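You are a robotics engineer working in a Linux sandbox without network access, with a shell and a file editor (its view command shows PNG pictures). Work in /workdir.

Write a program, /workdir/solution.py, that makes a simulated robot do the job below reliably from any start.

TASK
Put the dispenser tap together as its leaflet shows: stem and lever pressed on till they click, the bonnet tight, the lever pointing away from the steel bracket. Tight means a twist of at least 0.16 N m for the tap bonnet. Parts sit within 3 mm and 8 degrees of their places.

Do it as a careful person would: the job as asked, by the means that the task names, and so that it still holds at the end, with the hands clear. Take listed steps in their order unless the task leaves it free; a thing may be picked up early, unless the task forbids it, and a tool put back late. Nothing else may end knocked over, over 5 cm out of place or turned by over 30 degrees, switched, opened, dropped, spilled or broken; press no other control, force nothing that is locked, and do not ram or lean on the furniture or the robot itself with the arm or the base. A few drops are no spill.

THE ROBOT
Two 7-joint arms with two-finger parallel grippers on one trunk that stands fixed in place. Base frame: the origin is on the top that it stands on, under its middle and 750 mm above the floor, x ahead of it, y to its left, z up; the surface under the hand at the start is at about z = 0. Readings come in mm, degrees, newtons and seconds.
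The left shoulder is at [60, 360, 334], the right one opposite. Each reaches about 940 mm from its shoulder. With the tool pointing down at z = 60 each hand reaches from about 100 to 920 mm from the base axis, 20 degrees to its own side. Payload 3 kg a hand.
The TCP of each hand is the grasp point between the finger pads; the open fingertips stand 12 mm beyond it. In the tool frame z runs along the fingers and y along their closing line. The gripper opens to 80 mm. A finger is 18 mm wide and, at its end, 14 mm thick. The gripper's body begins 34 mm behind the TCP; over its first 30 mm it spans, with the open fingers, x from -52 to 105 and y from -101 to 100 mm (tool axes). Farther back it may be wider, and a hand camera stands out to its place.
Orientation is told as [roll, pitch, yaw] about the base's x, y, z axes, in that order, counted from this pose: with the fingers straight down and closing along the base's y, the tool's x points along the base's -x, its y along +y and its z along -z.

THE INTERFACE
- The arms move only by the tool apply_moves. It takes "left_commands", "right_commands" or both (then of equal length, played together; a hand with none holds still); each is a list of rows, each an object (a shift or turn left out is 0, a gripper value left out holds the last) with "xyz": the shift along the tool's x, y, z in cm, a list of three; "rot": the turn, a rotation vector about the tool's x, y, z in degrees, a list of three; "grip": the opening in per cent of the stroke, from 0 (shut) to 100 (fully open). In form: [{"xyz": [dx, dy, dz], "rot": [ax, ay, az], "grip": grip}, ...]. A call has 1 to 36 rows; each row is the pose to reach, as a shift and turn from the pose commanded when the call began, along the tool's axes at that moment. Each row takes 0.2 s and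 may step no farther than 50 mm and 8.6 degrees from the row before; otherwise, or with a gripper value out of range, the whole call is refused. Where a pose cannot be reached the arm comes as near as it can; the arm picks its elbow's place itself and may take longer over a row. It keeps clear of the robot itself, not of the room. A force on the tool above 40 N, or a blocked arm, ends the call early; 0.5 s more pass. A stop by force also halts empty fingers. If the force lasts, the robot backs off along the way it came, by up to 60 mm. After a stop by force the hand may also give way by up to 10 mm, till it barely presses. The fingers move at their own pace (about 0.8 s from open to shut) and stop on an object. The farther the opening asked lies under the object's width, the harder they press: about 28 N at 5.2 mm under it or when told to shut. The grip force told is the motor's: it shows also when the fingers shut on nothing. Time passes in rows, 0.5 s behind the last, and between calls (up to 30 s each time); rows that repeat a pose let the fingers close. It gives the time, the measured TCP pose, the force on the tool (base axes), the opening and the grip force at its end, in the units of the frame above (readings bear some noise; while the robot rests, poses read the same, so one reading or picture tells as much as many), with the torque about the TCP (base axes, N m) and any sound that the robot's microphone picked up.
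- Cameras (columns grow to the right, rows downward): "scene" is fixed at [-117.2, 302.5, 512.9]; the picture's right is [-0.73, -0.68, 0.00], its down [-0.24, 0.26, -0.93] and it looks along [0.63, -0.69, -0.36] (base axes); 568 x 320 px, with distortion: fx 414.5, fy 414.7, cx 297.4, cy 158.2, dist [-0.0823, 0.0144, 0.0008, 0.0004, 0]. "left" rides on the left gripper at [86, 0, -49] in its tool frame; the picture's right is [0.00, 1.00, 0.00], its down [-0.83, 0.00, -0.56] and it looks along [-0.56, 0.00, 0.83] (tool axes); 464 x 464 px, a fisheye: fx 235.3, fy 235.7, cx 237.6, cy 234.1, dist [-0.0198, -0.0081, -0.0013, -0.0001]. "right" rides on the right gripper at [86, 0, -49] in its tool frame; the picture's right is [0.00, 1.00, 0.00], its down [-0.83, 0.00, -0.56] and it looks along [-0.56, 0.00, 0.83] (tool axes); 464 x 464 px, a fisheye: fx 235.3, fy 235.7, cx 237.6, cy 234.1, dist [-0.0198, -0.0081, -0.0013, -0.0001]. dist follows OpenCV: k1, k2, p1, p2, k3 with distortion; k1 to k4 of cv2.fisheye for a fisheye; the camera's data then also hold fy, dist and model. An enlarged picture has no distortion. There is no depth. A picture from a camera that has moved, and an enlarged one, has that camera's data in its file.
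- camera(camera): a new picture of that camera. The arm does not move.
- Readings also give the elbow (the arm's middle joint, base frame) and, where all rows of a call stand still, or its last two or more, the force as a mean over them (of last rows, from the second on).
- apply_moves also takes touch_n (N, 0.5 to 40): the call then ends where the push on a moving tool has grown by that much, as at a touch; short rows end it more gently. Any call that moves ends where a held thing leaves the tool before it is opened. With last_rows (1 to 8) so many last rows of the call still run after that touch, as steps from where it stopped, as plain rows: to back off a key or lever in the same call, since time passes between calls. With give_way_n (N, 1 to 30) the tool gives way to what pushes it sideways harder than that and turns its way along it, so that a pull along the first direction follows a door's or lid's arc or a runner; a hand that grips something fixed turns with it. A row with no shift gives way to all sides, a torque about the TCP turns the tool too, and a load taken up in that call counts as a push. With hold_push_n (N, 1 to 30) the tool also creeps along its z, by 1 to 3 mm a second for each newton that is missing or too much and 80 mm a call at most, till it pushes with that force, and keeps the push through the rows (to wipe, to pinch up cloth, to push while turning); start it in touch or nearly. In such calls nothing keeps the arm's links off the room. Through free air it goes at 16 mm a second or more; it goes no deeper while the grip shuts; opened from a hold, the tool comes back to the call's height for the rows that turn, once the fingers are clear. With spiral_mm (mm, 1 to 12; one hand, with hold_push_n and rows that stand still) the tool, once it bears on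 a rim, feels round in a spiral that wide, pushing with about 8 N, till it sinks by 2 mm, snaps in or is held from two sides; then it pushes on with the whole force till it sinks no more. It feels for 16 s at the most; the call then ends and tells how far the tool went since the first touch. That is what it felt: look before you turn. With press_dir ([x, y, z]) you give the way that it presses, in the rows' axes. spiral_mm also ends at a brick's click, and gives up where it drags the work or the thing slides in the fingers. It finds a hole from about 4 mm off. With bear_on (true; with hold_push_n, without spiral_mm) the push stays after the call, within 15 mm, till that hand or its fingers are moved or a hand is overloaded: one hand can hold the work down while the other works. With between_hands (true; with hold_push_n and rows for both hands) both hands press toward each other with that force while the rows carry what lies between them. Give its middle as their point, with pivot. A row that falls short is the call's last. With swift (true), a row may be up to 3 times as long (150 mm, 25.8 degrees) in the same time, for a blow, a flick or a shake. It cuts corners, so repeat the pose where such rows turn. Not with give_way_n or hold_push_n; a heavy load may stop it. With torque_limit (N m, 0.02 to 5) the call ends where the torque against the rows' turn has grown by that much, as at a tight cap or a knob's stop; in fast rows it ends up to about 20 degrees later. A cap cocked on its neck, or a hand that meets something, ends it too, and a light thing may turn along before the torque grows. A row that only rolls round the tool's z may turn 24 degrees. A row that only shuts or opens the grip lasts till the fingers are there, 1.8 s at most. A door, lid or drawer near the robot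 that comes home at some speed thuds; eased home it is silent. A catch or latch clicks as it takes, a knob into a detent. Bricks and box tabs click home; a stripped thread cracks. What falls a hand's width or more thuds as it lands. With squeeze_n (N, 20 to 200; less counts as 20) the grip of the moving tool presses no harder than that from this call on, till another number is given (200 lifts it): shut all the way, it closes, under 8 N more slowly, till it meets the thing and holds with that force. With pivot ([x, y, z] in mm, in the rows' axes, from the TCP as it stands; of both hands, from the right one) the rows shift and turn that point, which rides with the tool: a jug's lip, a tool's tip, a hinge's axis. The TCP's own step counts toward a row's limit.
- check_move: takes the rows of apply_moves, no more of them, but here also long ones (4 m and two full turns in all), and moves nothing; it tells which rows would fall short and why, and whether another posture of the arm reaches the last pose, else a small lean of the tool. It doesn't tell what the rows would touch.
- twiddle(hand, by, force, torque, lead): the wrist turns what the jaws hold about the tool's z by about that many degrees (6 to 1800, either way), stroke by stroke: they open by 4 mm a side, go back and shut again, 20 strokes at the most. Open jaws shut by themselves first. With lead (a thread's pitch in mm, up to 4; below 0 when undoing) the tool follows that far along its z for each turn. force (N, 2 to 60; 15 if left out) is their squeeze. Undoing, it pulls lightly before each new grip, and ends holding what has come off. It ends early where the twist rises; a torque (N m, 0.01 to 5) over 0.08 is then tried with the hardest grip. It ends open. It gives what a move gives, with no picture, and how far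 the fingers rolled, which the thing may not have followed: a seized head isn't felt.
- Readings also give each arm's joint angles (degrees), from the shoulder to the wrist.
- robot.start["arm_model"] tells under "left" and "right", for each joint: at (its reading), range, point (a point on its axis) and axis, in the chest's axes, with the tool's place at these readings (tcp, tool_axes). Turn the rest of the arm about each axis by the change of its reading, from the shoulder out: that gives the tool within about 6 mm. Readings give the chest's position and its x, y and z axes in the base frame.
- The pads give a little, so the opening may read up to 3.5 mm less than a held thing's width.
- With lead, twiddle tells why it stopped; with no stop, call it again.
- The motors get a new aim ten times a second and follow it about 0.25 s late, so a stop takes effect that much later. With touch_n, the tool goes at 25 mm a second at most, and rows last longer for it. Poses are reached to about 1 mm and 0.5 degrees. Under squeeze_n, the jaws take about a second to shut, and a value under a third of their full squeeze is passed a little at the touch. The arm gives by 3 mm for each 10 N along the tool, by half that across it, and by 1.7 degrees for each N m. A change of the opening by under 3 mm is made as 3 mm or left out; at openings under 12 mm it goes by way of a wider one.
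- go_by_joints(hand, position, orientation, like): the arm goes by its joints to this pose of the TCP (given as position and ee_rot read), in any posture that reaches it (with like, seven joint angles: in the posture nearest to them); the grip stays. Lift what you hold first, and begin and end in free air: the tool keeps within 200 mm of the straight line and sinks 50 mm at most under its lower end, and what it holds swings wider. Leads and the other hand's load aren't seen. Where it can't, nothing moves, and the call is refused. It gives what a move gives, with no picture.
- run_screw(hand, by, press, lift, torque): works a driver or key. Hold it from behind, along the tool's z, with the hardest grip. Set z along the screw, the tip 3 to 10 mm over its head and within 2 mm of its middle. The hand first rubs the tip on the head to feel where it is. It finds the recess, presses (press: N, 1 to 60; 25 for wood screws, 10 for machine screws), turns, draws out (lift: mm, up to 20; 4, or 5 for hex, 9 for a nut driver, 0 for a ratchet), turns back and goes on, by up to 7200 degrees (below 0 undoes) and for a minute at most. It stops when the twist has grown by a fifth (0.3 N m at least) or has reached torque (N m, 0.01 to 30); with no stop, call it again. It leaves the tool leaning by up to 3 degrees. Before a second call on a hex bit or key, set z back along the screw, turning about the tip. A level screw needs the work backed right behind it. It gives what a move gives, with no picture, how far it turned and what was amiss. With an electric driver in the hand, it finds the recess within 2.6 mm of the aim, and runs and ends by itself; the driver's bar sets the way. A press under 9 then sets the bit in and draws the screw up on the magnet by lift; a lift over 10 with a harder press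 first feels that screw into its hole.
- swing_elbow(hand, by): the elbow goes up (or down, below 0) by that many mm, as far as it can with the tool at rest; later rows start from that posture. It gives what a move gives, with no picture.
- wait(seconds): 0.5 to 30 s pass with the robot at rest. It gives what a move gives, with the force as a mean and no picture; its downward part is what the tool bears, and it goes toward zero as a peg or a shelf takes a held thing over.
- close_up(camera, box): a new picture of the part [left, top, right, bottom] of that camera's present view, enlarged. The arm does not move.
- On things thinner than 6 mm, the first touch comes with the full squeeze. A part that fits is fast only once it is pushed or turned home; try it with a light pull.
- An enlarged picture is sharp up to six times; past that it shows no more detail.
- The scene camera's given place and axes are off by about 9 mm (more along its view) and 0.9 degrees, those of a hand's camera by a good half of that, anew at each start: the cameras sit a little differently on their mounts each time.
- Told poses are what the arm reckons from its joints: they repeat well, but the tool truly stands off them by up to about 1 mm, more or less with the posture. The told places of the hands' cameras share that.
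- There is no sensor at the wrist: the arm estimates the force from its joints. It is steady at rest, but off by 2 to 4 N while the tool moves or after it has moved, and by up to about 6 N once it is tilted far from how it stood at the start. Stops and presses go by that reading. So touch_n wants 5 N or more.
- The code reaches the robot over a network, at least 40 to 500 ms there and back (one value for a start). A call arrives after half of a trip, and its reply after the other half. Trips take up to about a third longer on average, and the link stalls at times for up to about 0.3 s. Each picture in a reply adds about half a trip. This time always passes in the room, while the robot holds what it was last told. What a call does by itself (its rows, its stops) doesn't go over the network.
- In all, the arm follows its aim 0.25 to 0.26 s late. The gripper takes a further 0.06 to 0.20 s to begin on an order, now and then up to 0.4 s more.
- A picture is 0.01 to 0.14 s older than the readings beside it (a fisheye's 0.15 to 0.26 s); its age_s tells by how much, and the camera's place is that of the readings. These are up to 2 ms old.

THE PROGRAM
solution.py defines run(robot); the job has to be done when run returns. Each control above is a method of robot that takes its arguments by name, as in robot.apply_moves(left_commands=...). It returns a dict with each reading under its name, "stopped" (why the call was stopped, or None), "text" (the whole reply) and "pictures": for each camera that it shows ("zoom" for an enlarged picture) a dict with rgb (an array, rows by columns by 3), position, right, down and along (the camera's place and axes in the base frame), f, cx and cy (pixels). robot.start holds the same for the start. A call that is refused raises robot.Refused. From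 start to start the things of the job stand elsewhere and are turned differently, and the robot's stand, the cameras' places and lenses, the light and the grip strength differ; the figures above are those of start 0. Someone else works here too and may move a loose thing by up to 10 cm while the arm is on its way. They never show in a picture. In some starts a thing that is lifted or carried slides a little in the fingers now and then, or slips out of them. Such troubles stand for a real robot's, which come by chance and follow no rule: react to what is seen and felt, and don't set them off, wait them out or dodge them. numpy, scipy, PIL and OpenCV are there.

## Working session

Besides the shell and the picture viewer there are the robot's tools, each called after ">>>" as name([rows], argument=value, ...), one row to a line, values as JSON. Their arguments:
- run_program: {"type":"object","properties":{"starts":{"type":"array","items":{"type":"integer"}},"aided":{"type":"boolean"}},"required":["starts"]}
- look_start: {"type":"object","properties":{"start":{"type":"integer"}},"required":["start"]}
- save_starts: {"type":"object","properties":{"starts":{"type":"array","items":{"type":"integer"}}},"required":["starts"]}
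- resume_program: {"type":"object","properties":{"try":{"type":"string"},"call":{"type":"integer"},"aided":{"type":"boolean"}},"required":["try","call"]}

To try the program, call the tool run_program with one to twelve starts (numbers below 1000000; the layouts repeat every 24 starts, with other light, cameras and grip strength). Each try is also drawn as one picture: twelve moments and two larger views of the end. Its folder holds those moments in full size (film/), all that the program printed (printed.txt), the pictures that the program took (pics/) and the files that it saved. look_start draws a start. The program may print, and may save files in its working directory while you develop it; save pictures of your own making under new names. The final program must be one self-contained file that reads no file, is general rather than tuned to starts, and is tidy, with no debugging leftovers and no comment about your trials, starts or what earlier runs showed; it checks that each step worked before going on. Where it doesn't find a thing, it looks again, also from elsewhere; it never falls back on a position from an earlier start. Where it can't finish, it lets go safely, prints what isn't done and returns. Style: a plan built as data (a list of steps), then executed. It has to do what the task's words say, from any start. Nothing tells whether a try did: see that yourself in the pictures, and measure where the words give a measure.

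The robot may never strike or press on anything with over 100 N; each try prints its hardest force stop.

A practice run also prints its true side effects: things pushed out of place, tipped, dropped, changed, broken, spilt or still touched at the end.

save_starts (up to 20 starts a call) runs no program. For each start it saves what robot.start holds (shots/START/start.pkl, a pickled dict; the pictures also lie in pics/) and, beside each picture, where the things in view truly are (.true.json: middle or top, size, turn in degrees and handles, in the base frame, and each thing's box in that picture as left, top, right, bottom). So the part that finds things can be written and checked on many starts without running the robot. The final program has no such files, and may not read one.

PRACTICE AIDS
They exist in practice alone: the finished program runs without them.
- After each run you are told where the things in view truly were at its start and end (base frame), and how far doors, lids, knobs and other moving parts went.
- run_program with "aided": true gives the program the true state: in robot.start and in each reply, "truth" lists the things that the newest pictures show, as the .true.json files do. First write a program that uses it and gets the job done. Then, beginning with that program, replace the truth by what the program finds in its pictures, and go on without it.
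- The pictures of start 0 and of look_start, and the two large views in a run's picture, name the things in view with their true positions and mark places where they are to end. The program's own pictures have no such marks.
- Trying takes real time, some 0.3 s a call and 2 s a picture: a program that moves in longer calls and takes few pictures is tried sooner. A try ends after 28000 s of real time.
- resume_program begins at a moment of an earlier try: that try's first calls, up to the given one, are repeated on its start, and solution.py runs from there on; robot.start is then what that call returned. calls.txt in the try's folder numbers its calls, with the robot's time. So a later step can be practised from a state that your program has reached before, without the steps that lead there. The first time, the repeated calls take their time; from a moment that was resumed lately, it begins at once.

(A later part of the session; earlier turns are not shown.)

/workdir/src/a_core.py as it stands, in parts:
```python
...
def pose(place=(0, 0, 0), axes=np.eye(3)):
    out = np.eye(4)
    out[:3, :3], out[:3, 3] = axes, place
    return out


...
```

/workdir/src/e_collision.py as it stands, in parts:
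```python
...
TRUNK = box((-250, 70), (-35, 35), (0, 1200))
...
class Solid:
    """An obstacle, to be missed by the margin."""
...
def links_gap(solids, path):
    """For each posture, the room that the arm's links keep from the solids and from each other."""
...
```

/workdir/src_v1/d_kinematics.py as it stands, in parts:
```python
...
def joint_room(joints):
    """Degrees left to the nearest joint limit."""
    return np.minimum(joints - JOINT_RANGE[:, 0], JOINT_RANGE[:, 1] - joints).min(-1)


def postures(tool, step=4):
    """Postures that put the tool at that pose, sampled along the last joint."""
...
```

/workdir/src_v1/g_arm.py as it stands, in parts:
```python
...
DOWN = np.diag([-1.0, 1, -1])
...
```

```bash
cd /workdir && for r in 018 019 020 021; do echo == $r; ls runs/${r}_start16 | tr '\n' ' ' | cut -c1-200; echo; grep -v "go_by" runs/${r}_start16/log.txt | sed 's/right joints allow.*//; s/ q \[[^]]*\]//' | cut -c1-150 | tail -22; done; cat ex7.py | head -40
```

```text
== 018
calls.txt film film.png gripstate.pkl gripstate2.pkl log.txt o000.jpg o000.pkl o001.jpg o001.pkl o002.jpg o002.pkl o003.jpg o003.pkl o004.jpg o004.pkl o005.jpg o005.pkl o006.jpg o006.pkl o007.jpg o007

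right_mean force: [-1.67, -0.78, -3.07]
right_torque: [0.01, -0.27, 0.05]
right_opening: 54.1
right_grip_force: 0.1
right_joint angles: [122.9, 12.0, -81.5, 167.4, 51.6, 15.7, 6.7]
right_elbow: [86.0, -250.0, 641.0]
chest position: [-0.2, -0.1, 333.9]
chest axes: [[1.0, 0.0, 0.0], [0.0, 1.0, 0.0], [0.0, 0.0, 1.0]]
fingers rolled: 180.0
strokes: 3
  TRUTH {'name': 'tap bonnet', 'centre': [338.0, -215.0, 74.0], 'tilt': 0, 'yaw': 129.0, 'foot_top_z': [64.0, 84.0]}
#19 t405 twidd 0 {'by': 180, 'lead': 2, 'torque': 0.2} p [ 337.1 -215.1   78.7] F [ 0.9  0.4 -1. ] Tz 0.04 op 35.4 19.6  the force on the tool passed 
int angles: [121.5, 10.1, -81.0, 168.1, 46.8, 14.1, 3.1]
right_elbow: [94.1, -259.0, 643.1]
chest position: [-0.2, -0.1, 333.9]
chest axes: [[1.0, 0.0, 0.0], [0.0, 1.0, 0.0], [0.0, 0.0, 1.0]]
stops so far: 1, the hardest at 40 N
stopped: the force on the tool passed its limit at 40 N (the readings are from after the stop); the commanded pose is now the measured one
fingers rolled: 136.0
strokes: 3
  TRUTH {'name': 'tap bonnet', 'centre': [338.0, -215.0, 73.0], 'tilt': 0, 'yaw': -39.0, 'foot_top_z': [63.0, 84.0]}
calls [20]
== 019
calls.txt film film.png gripstate.pkl gripstate2.pkl log.txt o000.jpg o000.pkl o001.jpg o001.pkl o002.jpg o002.pkl o003.jpg o003.pkl o004.jpg o004.pkl o005.jpg o005.pkl o006.jpg o006.pkl pics printed.

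#37 t350 apply 2  p [ 338.8 -215.1   77.6] F [-0.4 -0.3 -1.3] Tz -0.12 op 35.1 32.2   
#38 t352 apply 2  p [ 338.8 -215.6   77.3] F [-2.3  0.4 -0.8] Tz -0.06 op 35.1 31.6   
#39 t353 apply 2  p [ 338.6 -215.7   77.2] F [-4.4 -1.  -2.9] Tz -0.03 op 35.1 32.4   
#40 t354 apply 2  p [ 338.4 -215.9   77.2] F [-3.5  0.6 -4.2] Tz -0.01 op 35.1 32.0   
#41 t355 apply 2  p [ 338.1 -215.7   77.1] F [-3.5 -0.2 -2.7] Tz 0.14 op 35.1 32.3   
#42 t356 apply 2  p [ 337.9 -215.8   77. ] F [-4.3  0.2 -3.1] Tz -0.05 op 35.1 31.9   
#43 t358 apply 2  p [ 337.7 -215.8   77. ] F [-6.1 -3.3 -3.4] Tz 0.03 op 35.1 31.7   
#44 t359 apply 2  p [ 337.5 -215.9   77. ] F [-5.3 -1.  -3.4] Tz -0.07 op 35.1 31.3   
#45 t360 apply 2  p [ 337.3 -215.9   77. ] F [-4.9 -1.7 -3.1] Tz -0.09 op 35.1 31.5   
#46 t361 apply 2  p [ 337.1 -215.8   76.9] F [-6.1 -3.5 -3.4] Tz -0.01 op 35.1 32.1   
#47 t362 apply 2  p [ 337.  -215.7   76.8] F [-6.5 -0.5 -2.3] Tz 0.01 op 35.1 31.9   
#48 t363 apply 2  p [ 337.  -215.6   76.8] F [-7.1  1.5 -2.8] Tz 0.01 op 35.1 31.7   
#49 t364 apply 2  p [ 336.9 -215.4   76.7] F [-8.3  1.3 -3.9] Tz -0.05 op 35.1 32.1   
#50 t365 apply 2  p [ 336.9 -215.3   76.7] F [-9.3 -0.2 -2.4] Tz -0.01 op 35.1 31.7   
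#51 t367 apply 2  p [ 336.8 -215.1   76.7] F [-8.4  1.5 -3.4] Tz 0.1 op 35.1 32.3   
#52 t368 apply 2  p [ 337.3 -214.8   76.7] F [-7.5 -0.3 -3. ] Tz 0.09 op 35.1 31.8   
#53 t369 apply 2  p [ 338.5 -214.9   76.9] F [-3.9  3.2 -4.4] Tz 0.06 op 35.1 32.0   
#54 t370 apply 2  p [ 339.3 -215.3   76.8] F [ 0.4 -1.1 -3.7] Tz 0.23 op 35.1 31.9   
#55 t371 apply 2  p [ 338.9 -215.4   77.6] F [-0.4 -0.6 -4.5] Tz 0.21 op 35.4 31.6   
#56 t372 apply 2  p [ 338.9 -215.7   78.1] F [-2.7 -0.9 -2.9] Tz 0.4 op 34.6 30.5   
  TRUTH {'name': 'tap bonnet', 'centre': [338.0, -215.0, 73.0], 'tilt': 0, 'yaw': -52.0, 'foot_top_z': [63.0, 84.0]}
{'name': 'tap bonnet', 'centre': [338.0, -215.0, 73.0], 'size': [36.0, 36.0, 20.0], 'yaw': -52.0, 'tilt': 0, 'foot_top_z': [63.0, 84.0]}
== 020
calls.txt film film.png log.txt o000.jpg o000.pkl o001.jpg o001.pkl o002.jpg o002.pkl o003.jpg o003.pkl o004.jpg o004.pkl o005.jpg o005.pkl o006.jpg o006.pkl o007.jpg o007.pkl pics printed.txt solutio

#45 t410 wait 0 {'seconds': 3} p [ 337.9 -214.9   76.5] F [-0.5  0.  -1.1] Tz 0.11 op 35.1 31.9   
clock: 410.2
left_position: [499.6, 249.8, 400.1]
left_ee_rot: [0.0, 0.0, 0.0]
left_wrist_force: [-0.3, -0.3, 1.2]
left_mean force: [-0.34, -0.27, 1.31]
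left_torque: [0.05, 0.03, -0.09]
left_opening: 80.1
left_grip_force: 0.1
left_joint angles: [8.1, -18.9, 5.3, 128.7, 1.8, 70.2, 12.6]
left_elbow: [34.1, 356.1, 660.1]
right_position: [337.9, -214.9, 76.5]
right_ee_rot: [0.0, 0.3, 156.6]
right_wrist_force: [-0.5, 0.0, -1.1]
right_mean force: [-0.57, -0.02, -1.06]
right_torque: [-0.05, -0.11, 0.11]
right_opening: 35.1
right_grip_force: 31.9
right_joint angles: [5.7, 19.9, 28.3, 140.7, 155.2, -23.3, 78.9]
right_elbow: [230.9, -304.0, 606.0]
chest position: [-0.2, -0.1, 333.9]
chest axes: [[1.0, 0.0, 0.0], [0.0, 1.0, 0.0], [0.0, 0.0, 1.0]]
== 021
calls.txt film film.png log.txt o000.jpg o000.pkl o001.jpg o001.pkl pics printed.txt solution.py 

 [ 3.   3.   0.4  1.2  0.7  3.8  1.   1.   1.3  1.   1.  -0.6 -1.2 -1.2  0.1  0.3  2.   3.9  0.8  0.1  0.4 -1.5 -0.1  0.9]
 [-0.1 -0.4  0.1 -0.4  0.7 -0.8 -1.1 -0.2 -0.2  0.3 -1.2 -1.1 -0.6 -1.2 -1.5 -0.9 -1.  -1.8  0.7  0.1 -1.7 -0.3  0.8  1.2]
 [76.4 76.4 76.2 76.2 76.1 76.1 76.1 76.1 76.  76.  76.1 76.1 76.4 76.4 76.4 76.4 76.4 76.1 76.1 76.1 76.1 76.3 76.3 76.4]
 [ 0.5  0.6  0.5  0.4  0.9  0.8  0.4  0.7  0.8  0.7  0.7  0.7  0.6  0.7  0.8  0.7  0.3  0.9  0.7  0.   0.9  0.9  0.6  0.7]]
0.05 turned 0.7 -0.33 [-1.6 -0.7  0.4] 35.1 stopped in row 2 (right hand): the torque grew by the amount asked; the commanded pose is now the measured
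0.1 turned 0.2 -0.23 [-1.2  2.6  0.3] 35.1 stopped in row 2 (right hand): the torque grew by the amount asked; the commanded pose is now the measured 
0.15 turned 0.2 -0.07 [-0.9 -0.7 -1.2] 35.1 stopped in row 2 (right hand): the torque grew by the amount asked; the commanded pose is now the measured
0.2 turned 0.3 -0.25 [-1.4 -0.6  0.6] 35.1 stopped in row 2 (right hand): the torque grew by the amount asked; the commanded pose is now the measured 
0.25 turned 2.7 -0.33 [-3.4  0.4  1.9] 35.1 stopped in row 3 (right hand): the torque grew by the amount asked; the commanded pose is now the measured
0.3 turned 1.3 -0.18 [-1.3  0.1 -0.3] 35.1 stopped in row 2 (right hand): the torque grew by the amount asked; the commanded pose is now the measured 
0.4 turned 33.5 -0.05 [-3.1  1.1 -0.4] 35.1 stopped in row 10 (right hand): the torque grew by the amount asked; the commanded pose is now the measure
  TRUTH {'name': 'tap bonnet', 'centre': [338.0, -215.0, 73.0], 'tilt': 0, 'yaw': -51.0, 'foot_top_z': [63.0, 84.0]}
#119 t549 twidd 0 {'by': 120, 'lead': 1.5, 'torque': 0.2} p [ 338.  -214.5   76.3] F [-1.8  0.4 -1.2] Tz 0.01 op 54.1 0.0  the twist at the wrist rose
the twist at the wrist rose to the torque asked for  0.0
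right_joint angles: [-18.3, 27.8, 57.5, 145.3, 126.9, -29.6, -79.5]
right_elbow: [259.0, -353.1, 593.0]
chest position: [-0.2, -0.1, 333.9]
chest axes: [[1.0, 0.0, 0.0], [0.0, 1.0, 0.0], [0.0, 0.0, 1.0]]
fingers rolled: 2.0
strokes: 2
stopped: the twist at the wrist rose to the torque asked for
  TRUTH {'name': 'tap bonnet', 'centre': [338.0, -215.0, 73.0], 'tilt': 0, 'yaw': -51.0, 'foot_top_z': [63.0, 84.0]}

def run(robot):
    w=resume(robot,'/workdir/runs/014_start16/state.pkl',[CUP,STEM,SPRING]); a=w.arm
    scene(w,'before')
    fetch(w,BONNET)
    re=bring(w,BONNET,34); scene(w,'hover'); save(w)
    a.shift(-Z*40,2,touch_n=5); log('low',low(w)); snap(w,'touch'); scene(w,'touch')
    for k in range(4):
        a.shift(-Z*1.5); log('low',low(w))
        if abs(a.force).max()>12: break
    scene(w,'pressed'); save(w,'state2.pkl')
```

```bash
cd /workdir && cat > t8.py <<'EOF'
from dev import *
for xy in ((338.6,-215),(338.6,-315),(338.6,-415),(289,-365),(289,-315)):
    for z in (79,):
        T=pose((*xy,z),DOWN); P=postures(T,2); P[:,6]=-100
        ease=np.minimum(joint_room(P),171-P[:,3]); lg=links_gap([Solid([TRUNK])],P)
        for name,m in (('flip',abs(P[:,4])>90),('plain',abs(P[:,4])<=90)):
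            if m.any():
                k=np.flatnonzero(m)[np.minimum(ease,lg)[m].argmax()]; print(xy,name,P[k].round(),'ease %.1f gap %.0f'%(ease[k],lg[k]))
EOF
python3 t8.py; grep -v "go_by" runs/019_start16/log.txt | sed 's/right joints allow.*//' | cut -c1-150 | head -40; grep -h -A3 -B3 "heard" runs/022_start16/log.txt | cut -c1-260 | head
```

```text
(338.6, -215) flip [  52.   20.  -31.  141. -154.  -24. -100.] ease 8.9 gap 40
(338.6, -215) plain [ 127.   29.  -81.  164.   71.   31. -100.] ease 6.8 gap 13
(338.6, -315) flip [  37.   17.  -36.  147. -152.  -21. -100.] ease 11.6 gap 40
(338.6, -315) plain [ 118.   31.  -86.  169.   76.   31. -100.] ease 1.9 gap 25
(338.6, -415) flip [ -39.   17.   36.  147.  152.  -22. -100.] ease 11.4 gap 40
(338.6, -415) plain [  98.   37.  -85.  168.   80.   37. -100.] ease 2.6 gap 4
(289, -365) flip [ -39.   12.   47.  157.  150.  -17. -100.] ease 13.7 gap 40
(289, -315) flip [  48.   12.  -47.  157. -150.  -17. -100.] ease 14.5 gap 40
#1 t284 apply 2  p [ 340.4 -213.7   81.8] q [118  24 -79 159  38  39 -38] F [-1.4  0.8  1.1] Tz -0.07 op 46.3 0.0   
#2 t287 apply 8  p [ 340.2 -213.9  113.9] q [132  27 -95 159  35  46 -37] F [ 0.6  1.6 -2.2] Tz -0.16 op 46.3 0.1   
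[  -5.2   16.1   38.5  140.6  158.6  -28.3 -120. ]
#8 t299 apply 8  p [ 338.7 -215.4   81.4] q [   0   20   34  141  152  -24 -113] F [-0.8  2.   0.7] Tz -0.09 op 46.3 0.0   
  TRUTH {'name': 'tap bonnet', 'centre': [338.0, -215.0, 78.0], 'tilt': 0, 'yaw': -52.0, 'foot_top_z': [68.0, 88.0]}
{'name': 'tap bonnet', 'centre': [338.0, -215.0, 78.0], 'size': [36.0, 36.0, 20.0], 'yaw': -52.0, 'tilt': 0, 'foot_top_z': [68.0, 88.0]}
calls [9]
#10 t301 apply 2  p [ 339.1 -215.3   81.6] q [   0   20   34  141  152  -25 -113] F [-1.   1.7  0.3] Tz -0.05 op 35.1 31.8   
#11 t304 apply 12  p [ 336.2 -214.8   80.7] q [  2  20  33 141 154 -24  65] F [-10.5   2.9   0.2] Tz 0.01 op 35.1 31.9   
#12 t306 apply 2  p [ 336.2 -214.8   80.6] q [  2  20  32 141 154 -25  66] F [-1.9  0.2 -0.9] Tz -0.01 op 44.2 0.2   
#13 t308 apply 8  p [ 339.4 -214.6   80. ] q [-24  31  63 146 122 -33 -82] F [-0.4  2.2  0. ] Tz -0.07 op 44.2 0.0   
  TRUTH {'name': 'tap bonnet', 'centre': [338.0, -215.0, 77.0], 'tilt': 0, 'yaw': 128.0, 'foot_top_z': [67.0, 87.0]}
#15 t310 apply 2  p [ 338.6 -214.7   80.3] q [-24  31  63 146 122 -32 -82] F [-2.4  2.5  0.5] Tz -0.07 op 35.1 31.8   
#16 t313 apply 12  p [ 337.2 -214.6   79.1] q [  1  20  34 141 153 -24  67] F [-7.  -1.5  0.5] Tz -0.14 op 35.1 31.5   
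#17 t315 apply 2  p [ 337.2 -214.7   79.1] q [  1  20  33 141 152 -24  67] F [ 0.6 -0.8  0.5] Tz -0.08 op 44.2 0.0   
#18 t317 apply 8  p [ 339.2 -214.9   79.4] q [-24  31  64 146 122 -33 -82] F [-1.5  1.1 -0.4] Tz -0.05 op 44.2 0.0   
  TRUTH {'name': 'tap bonnet', 'centre': [338.0, -215.0, 76.0], 'tilt': 0, 'yaw': -52.0, 'foot_top_z': [66.0, 87.0]}
#20 t320 apply 2  p [ 339.4 -214.7   79.5] q [-24  31  63 146 122 -33 -82] F [-1.5  1.5 -0.4] Tz -0.12 op 35.1 31.2   
#21 t323 apply 12  p [ 336.5 -214.6   78.7] q [  1  20  34 141 152 -24  68] F [-10.    1.3   0.5] Tz -0.04 op 35.1 31.9   
#22 t325 apply 2  p [ 336.5 -214.6   78.6] q [  1  20  34 141 152 -24  68] F [-1.9 -0.6  1.1] Tz -0.09 op 44.2 0.0   
#23 t327 apply 8  p [ 338.8 -215.3   79.1] q [-24  31  64 146 121 -33 -81] F [-0.6  1.7 -1.3] Tz -0.02 op 44.2 0.0   
  TRUTH {'name': 'tap bonnet', 'centre': [338.0, -215.0, 76.0], 'tilt': 0, 'yaw': 128.0, 'foot_top_z': [65.0, 86.0]}
#25 t329 apply 2  p [ 338.9 -214.8   79.2] q [-24  31  64 146 121 -33 -81] F [ 0.2  3.9 -1.5] Tz -0.08 op 35.1 31.8   
#26 t332 apply 12  p [ 336.7 -214.7   78.2] q [  1  21  33 141 152 -24  68] F [-9.8  1.2 -0.1] Tz 0.0 op 35.1 32.2   
#27 t334 apply 2  p [ 336.6 -214.7   78.2] q [  1  21  33 141 152 -24  68] F [-0.1 -0.9 -1.1] Tz -0.05 op 44.2 0.0   
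#28 t336 apply 8  p [ 339.1 -215.4   78.5] q [-24  31  64 146 121 -33 -82] F [-1.1  1.1 -1.5] Tz -0.05 op 44.2 0.2   
  TRUTH {'name': 'tap bonnet', 'centre': [338.0, -215.0, 75.0], 'tilt': 0, 'yaw': -53.0, 'foot_top_z': [65.0, 85.0]}
#30 t338 apply 2  p [ 339.3 -214.9   78.4] q [-24  31  63 146 121 -33 -81] F [-0.7  3.7 -1.7] Tz 0.05 op 35.1 31.8   
#31 t341 apply 12  p [ 336.4 -214.7   77.6] q [  3  20  32 141 154 -24  66] F [-9.5  3.7  0.7] Tz 0.06 op 35.1 32.1   
#32 t343 apply 2  p [ 336.4 -214.7   77.5] q [  3  20  32 141 153 -24  66] F [-1.3  0.6  0.7] Tz -0.03 op 44.2 0.1   
#33 t345 apply 8  p [ 339.  -214.7   77.6] q [-24  31  63 146 121 -33 -81] F [-0.6 -0.2 -0.3] Tz -0.16 op 44.2 0.1   
  TRUTH {'name': 'tap bonnet', 'centre': [338.0, -215.0, 74.0], 'tilt': 0, 'yaw': 127.0, 'foot_top_z': [64.0, 84.0]}
calls [34]
#35 t347 apply 2  p [ 339.  -214.6   77.7] q [-24  31  63 146 121 -33 -81] F [ 0.  -0.2 -0.8] Tz -0.12 op 35.1 32.0   
#36 t348 apply 2  p [ 338.9 -214.9   77.6] q [-20  28  58 145 126 -30 -76] F [-0.1 -0.7  0.2] Tz 0.05 op 35.1 32.0   
#37 t350 apply 2  p [ 338.8 -215.1   77.6] q [-18  27  56 145 129 -29 -68] F [-0.4 -0.3 -1.3] Tz -0.12 op 35.1 32.2   
#38 t352 apply 2  p [ 338.8 -215.6   77.3] q [-16  26  54 144 131 -28 -61] F [-2.3  0.4 -0.8] Tz -0.06 op 35.1 31.6   
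#39 t353 apply 2  p [ 338.6 -215.7   77.2] q [-14  25  52 144 134 -28 -53] F [-4.4 -1.  -2.9] Tz -0.03 op 35.1 32.4   
#40 t354 apply 2  p [ 338.4 -215.9   77.2] q [-12  24  49 143 136 -27 -46] F [-3.5  0.6 -4.2] Tz -0.01 op 35.1 32.0   
#41 t355 apply 2  p [ 338.1 -215.7   77.1] q [-10  24  47 143 139 -26 -38] F [-3.5 -0.2 -2.7] Tz 0.14 op 35.1 32.3   
low 84.98059550873742
#39 t606 apply 3  p [ 340.7 -215.   101.9] q [125  31 -90 159  53  50 -14] F [-4.   1.4 10.8] Tz -0.1 op 17.4 32.0   
low 84.88051328282313
#40 t608 apply 3  p [ 340.8 -214.7  100.8] q [125  31 -89 159  53  50 -14] F [-6.8  0.1 15.6] Tz -0.08 op 17.4 31.6   heard: snap
low 83.78221053335034
#41 t609 apply 3  p [ 340.9 -214.9  100.7] q [125  31 -89 159  53  50 -14] F [-6.1  1.3 18.8] Tz -0.09 op 17.4 32.1   
low 83.68051328282313
```

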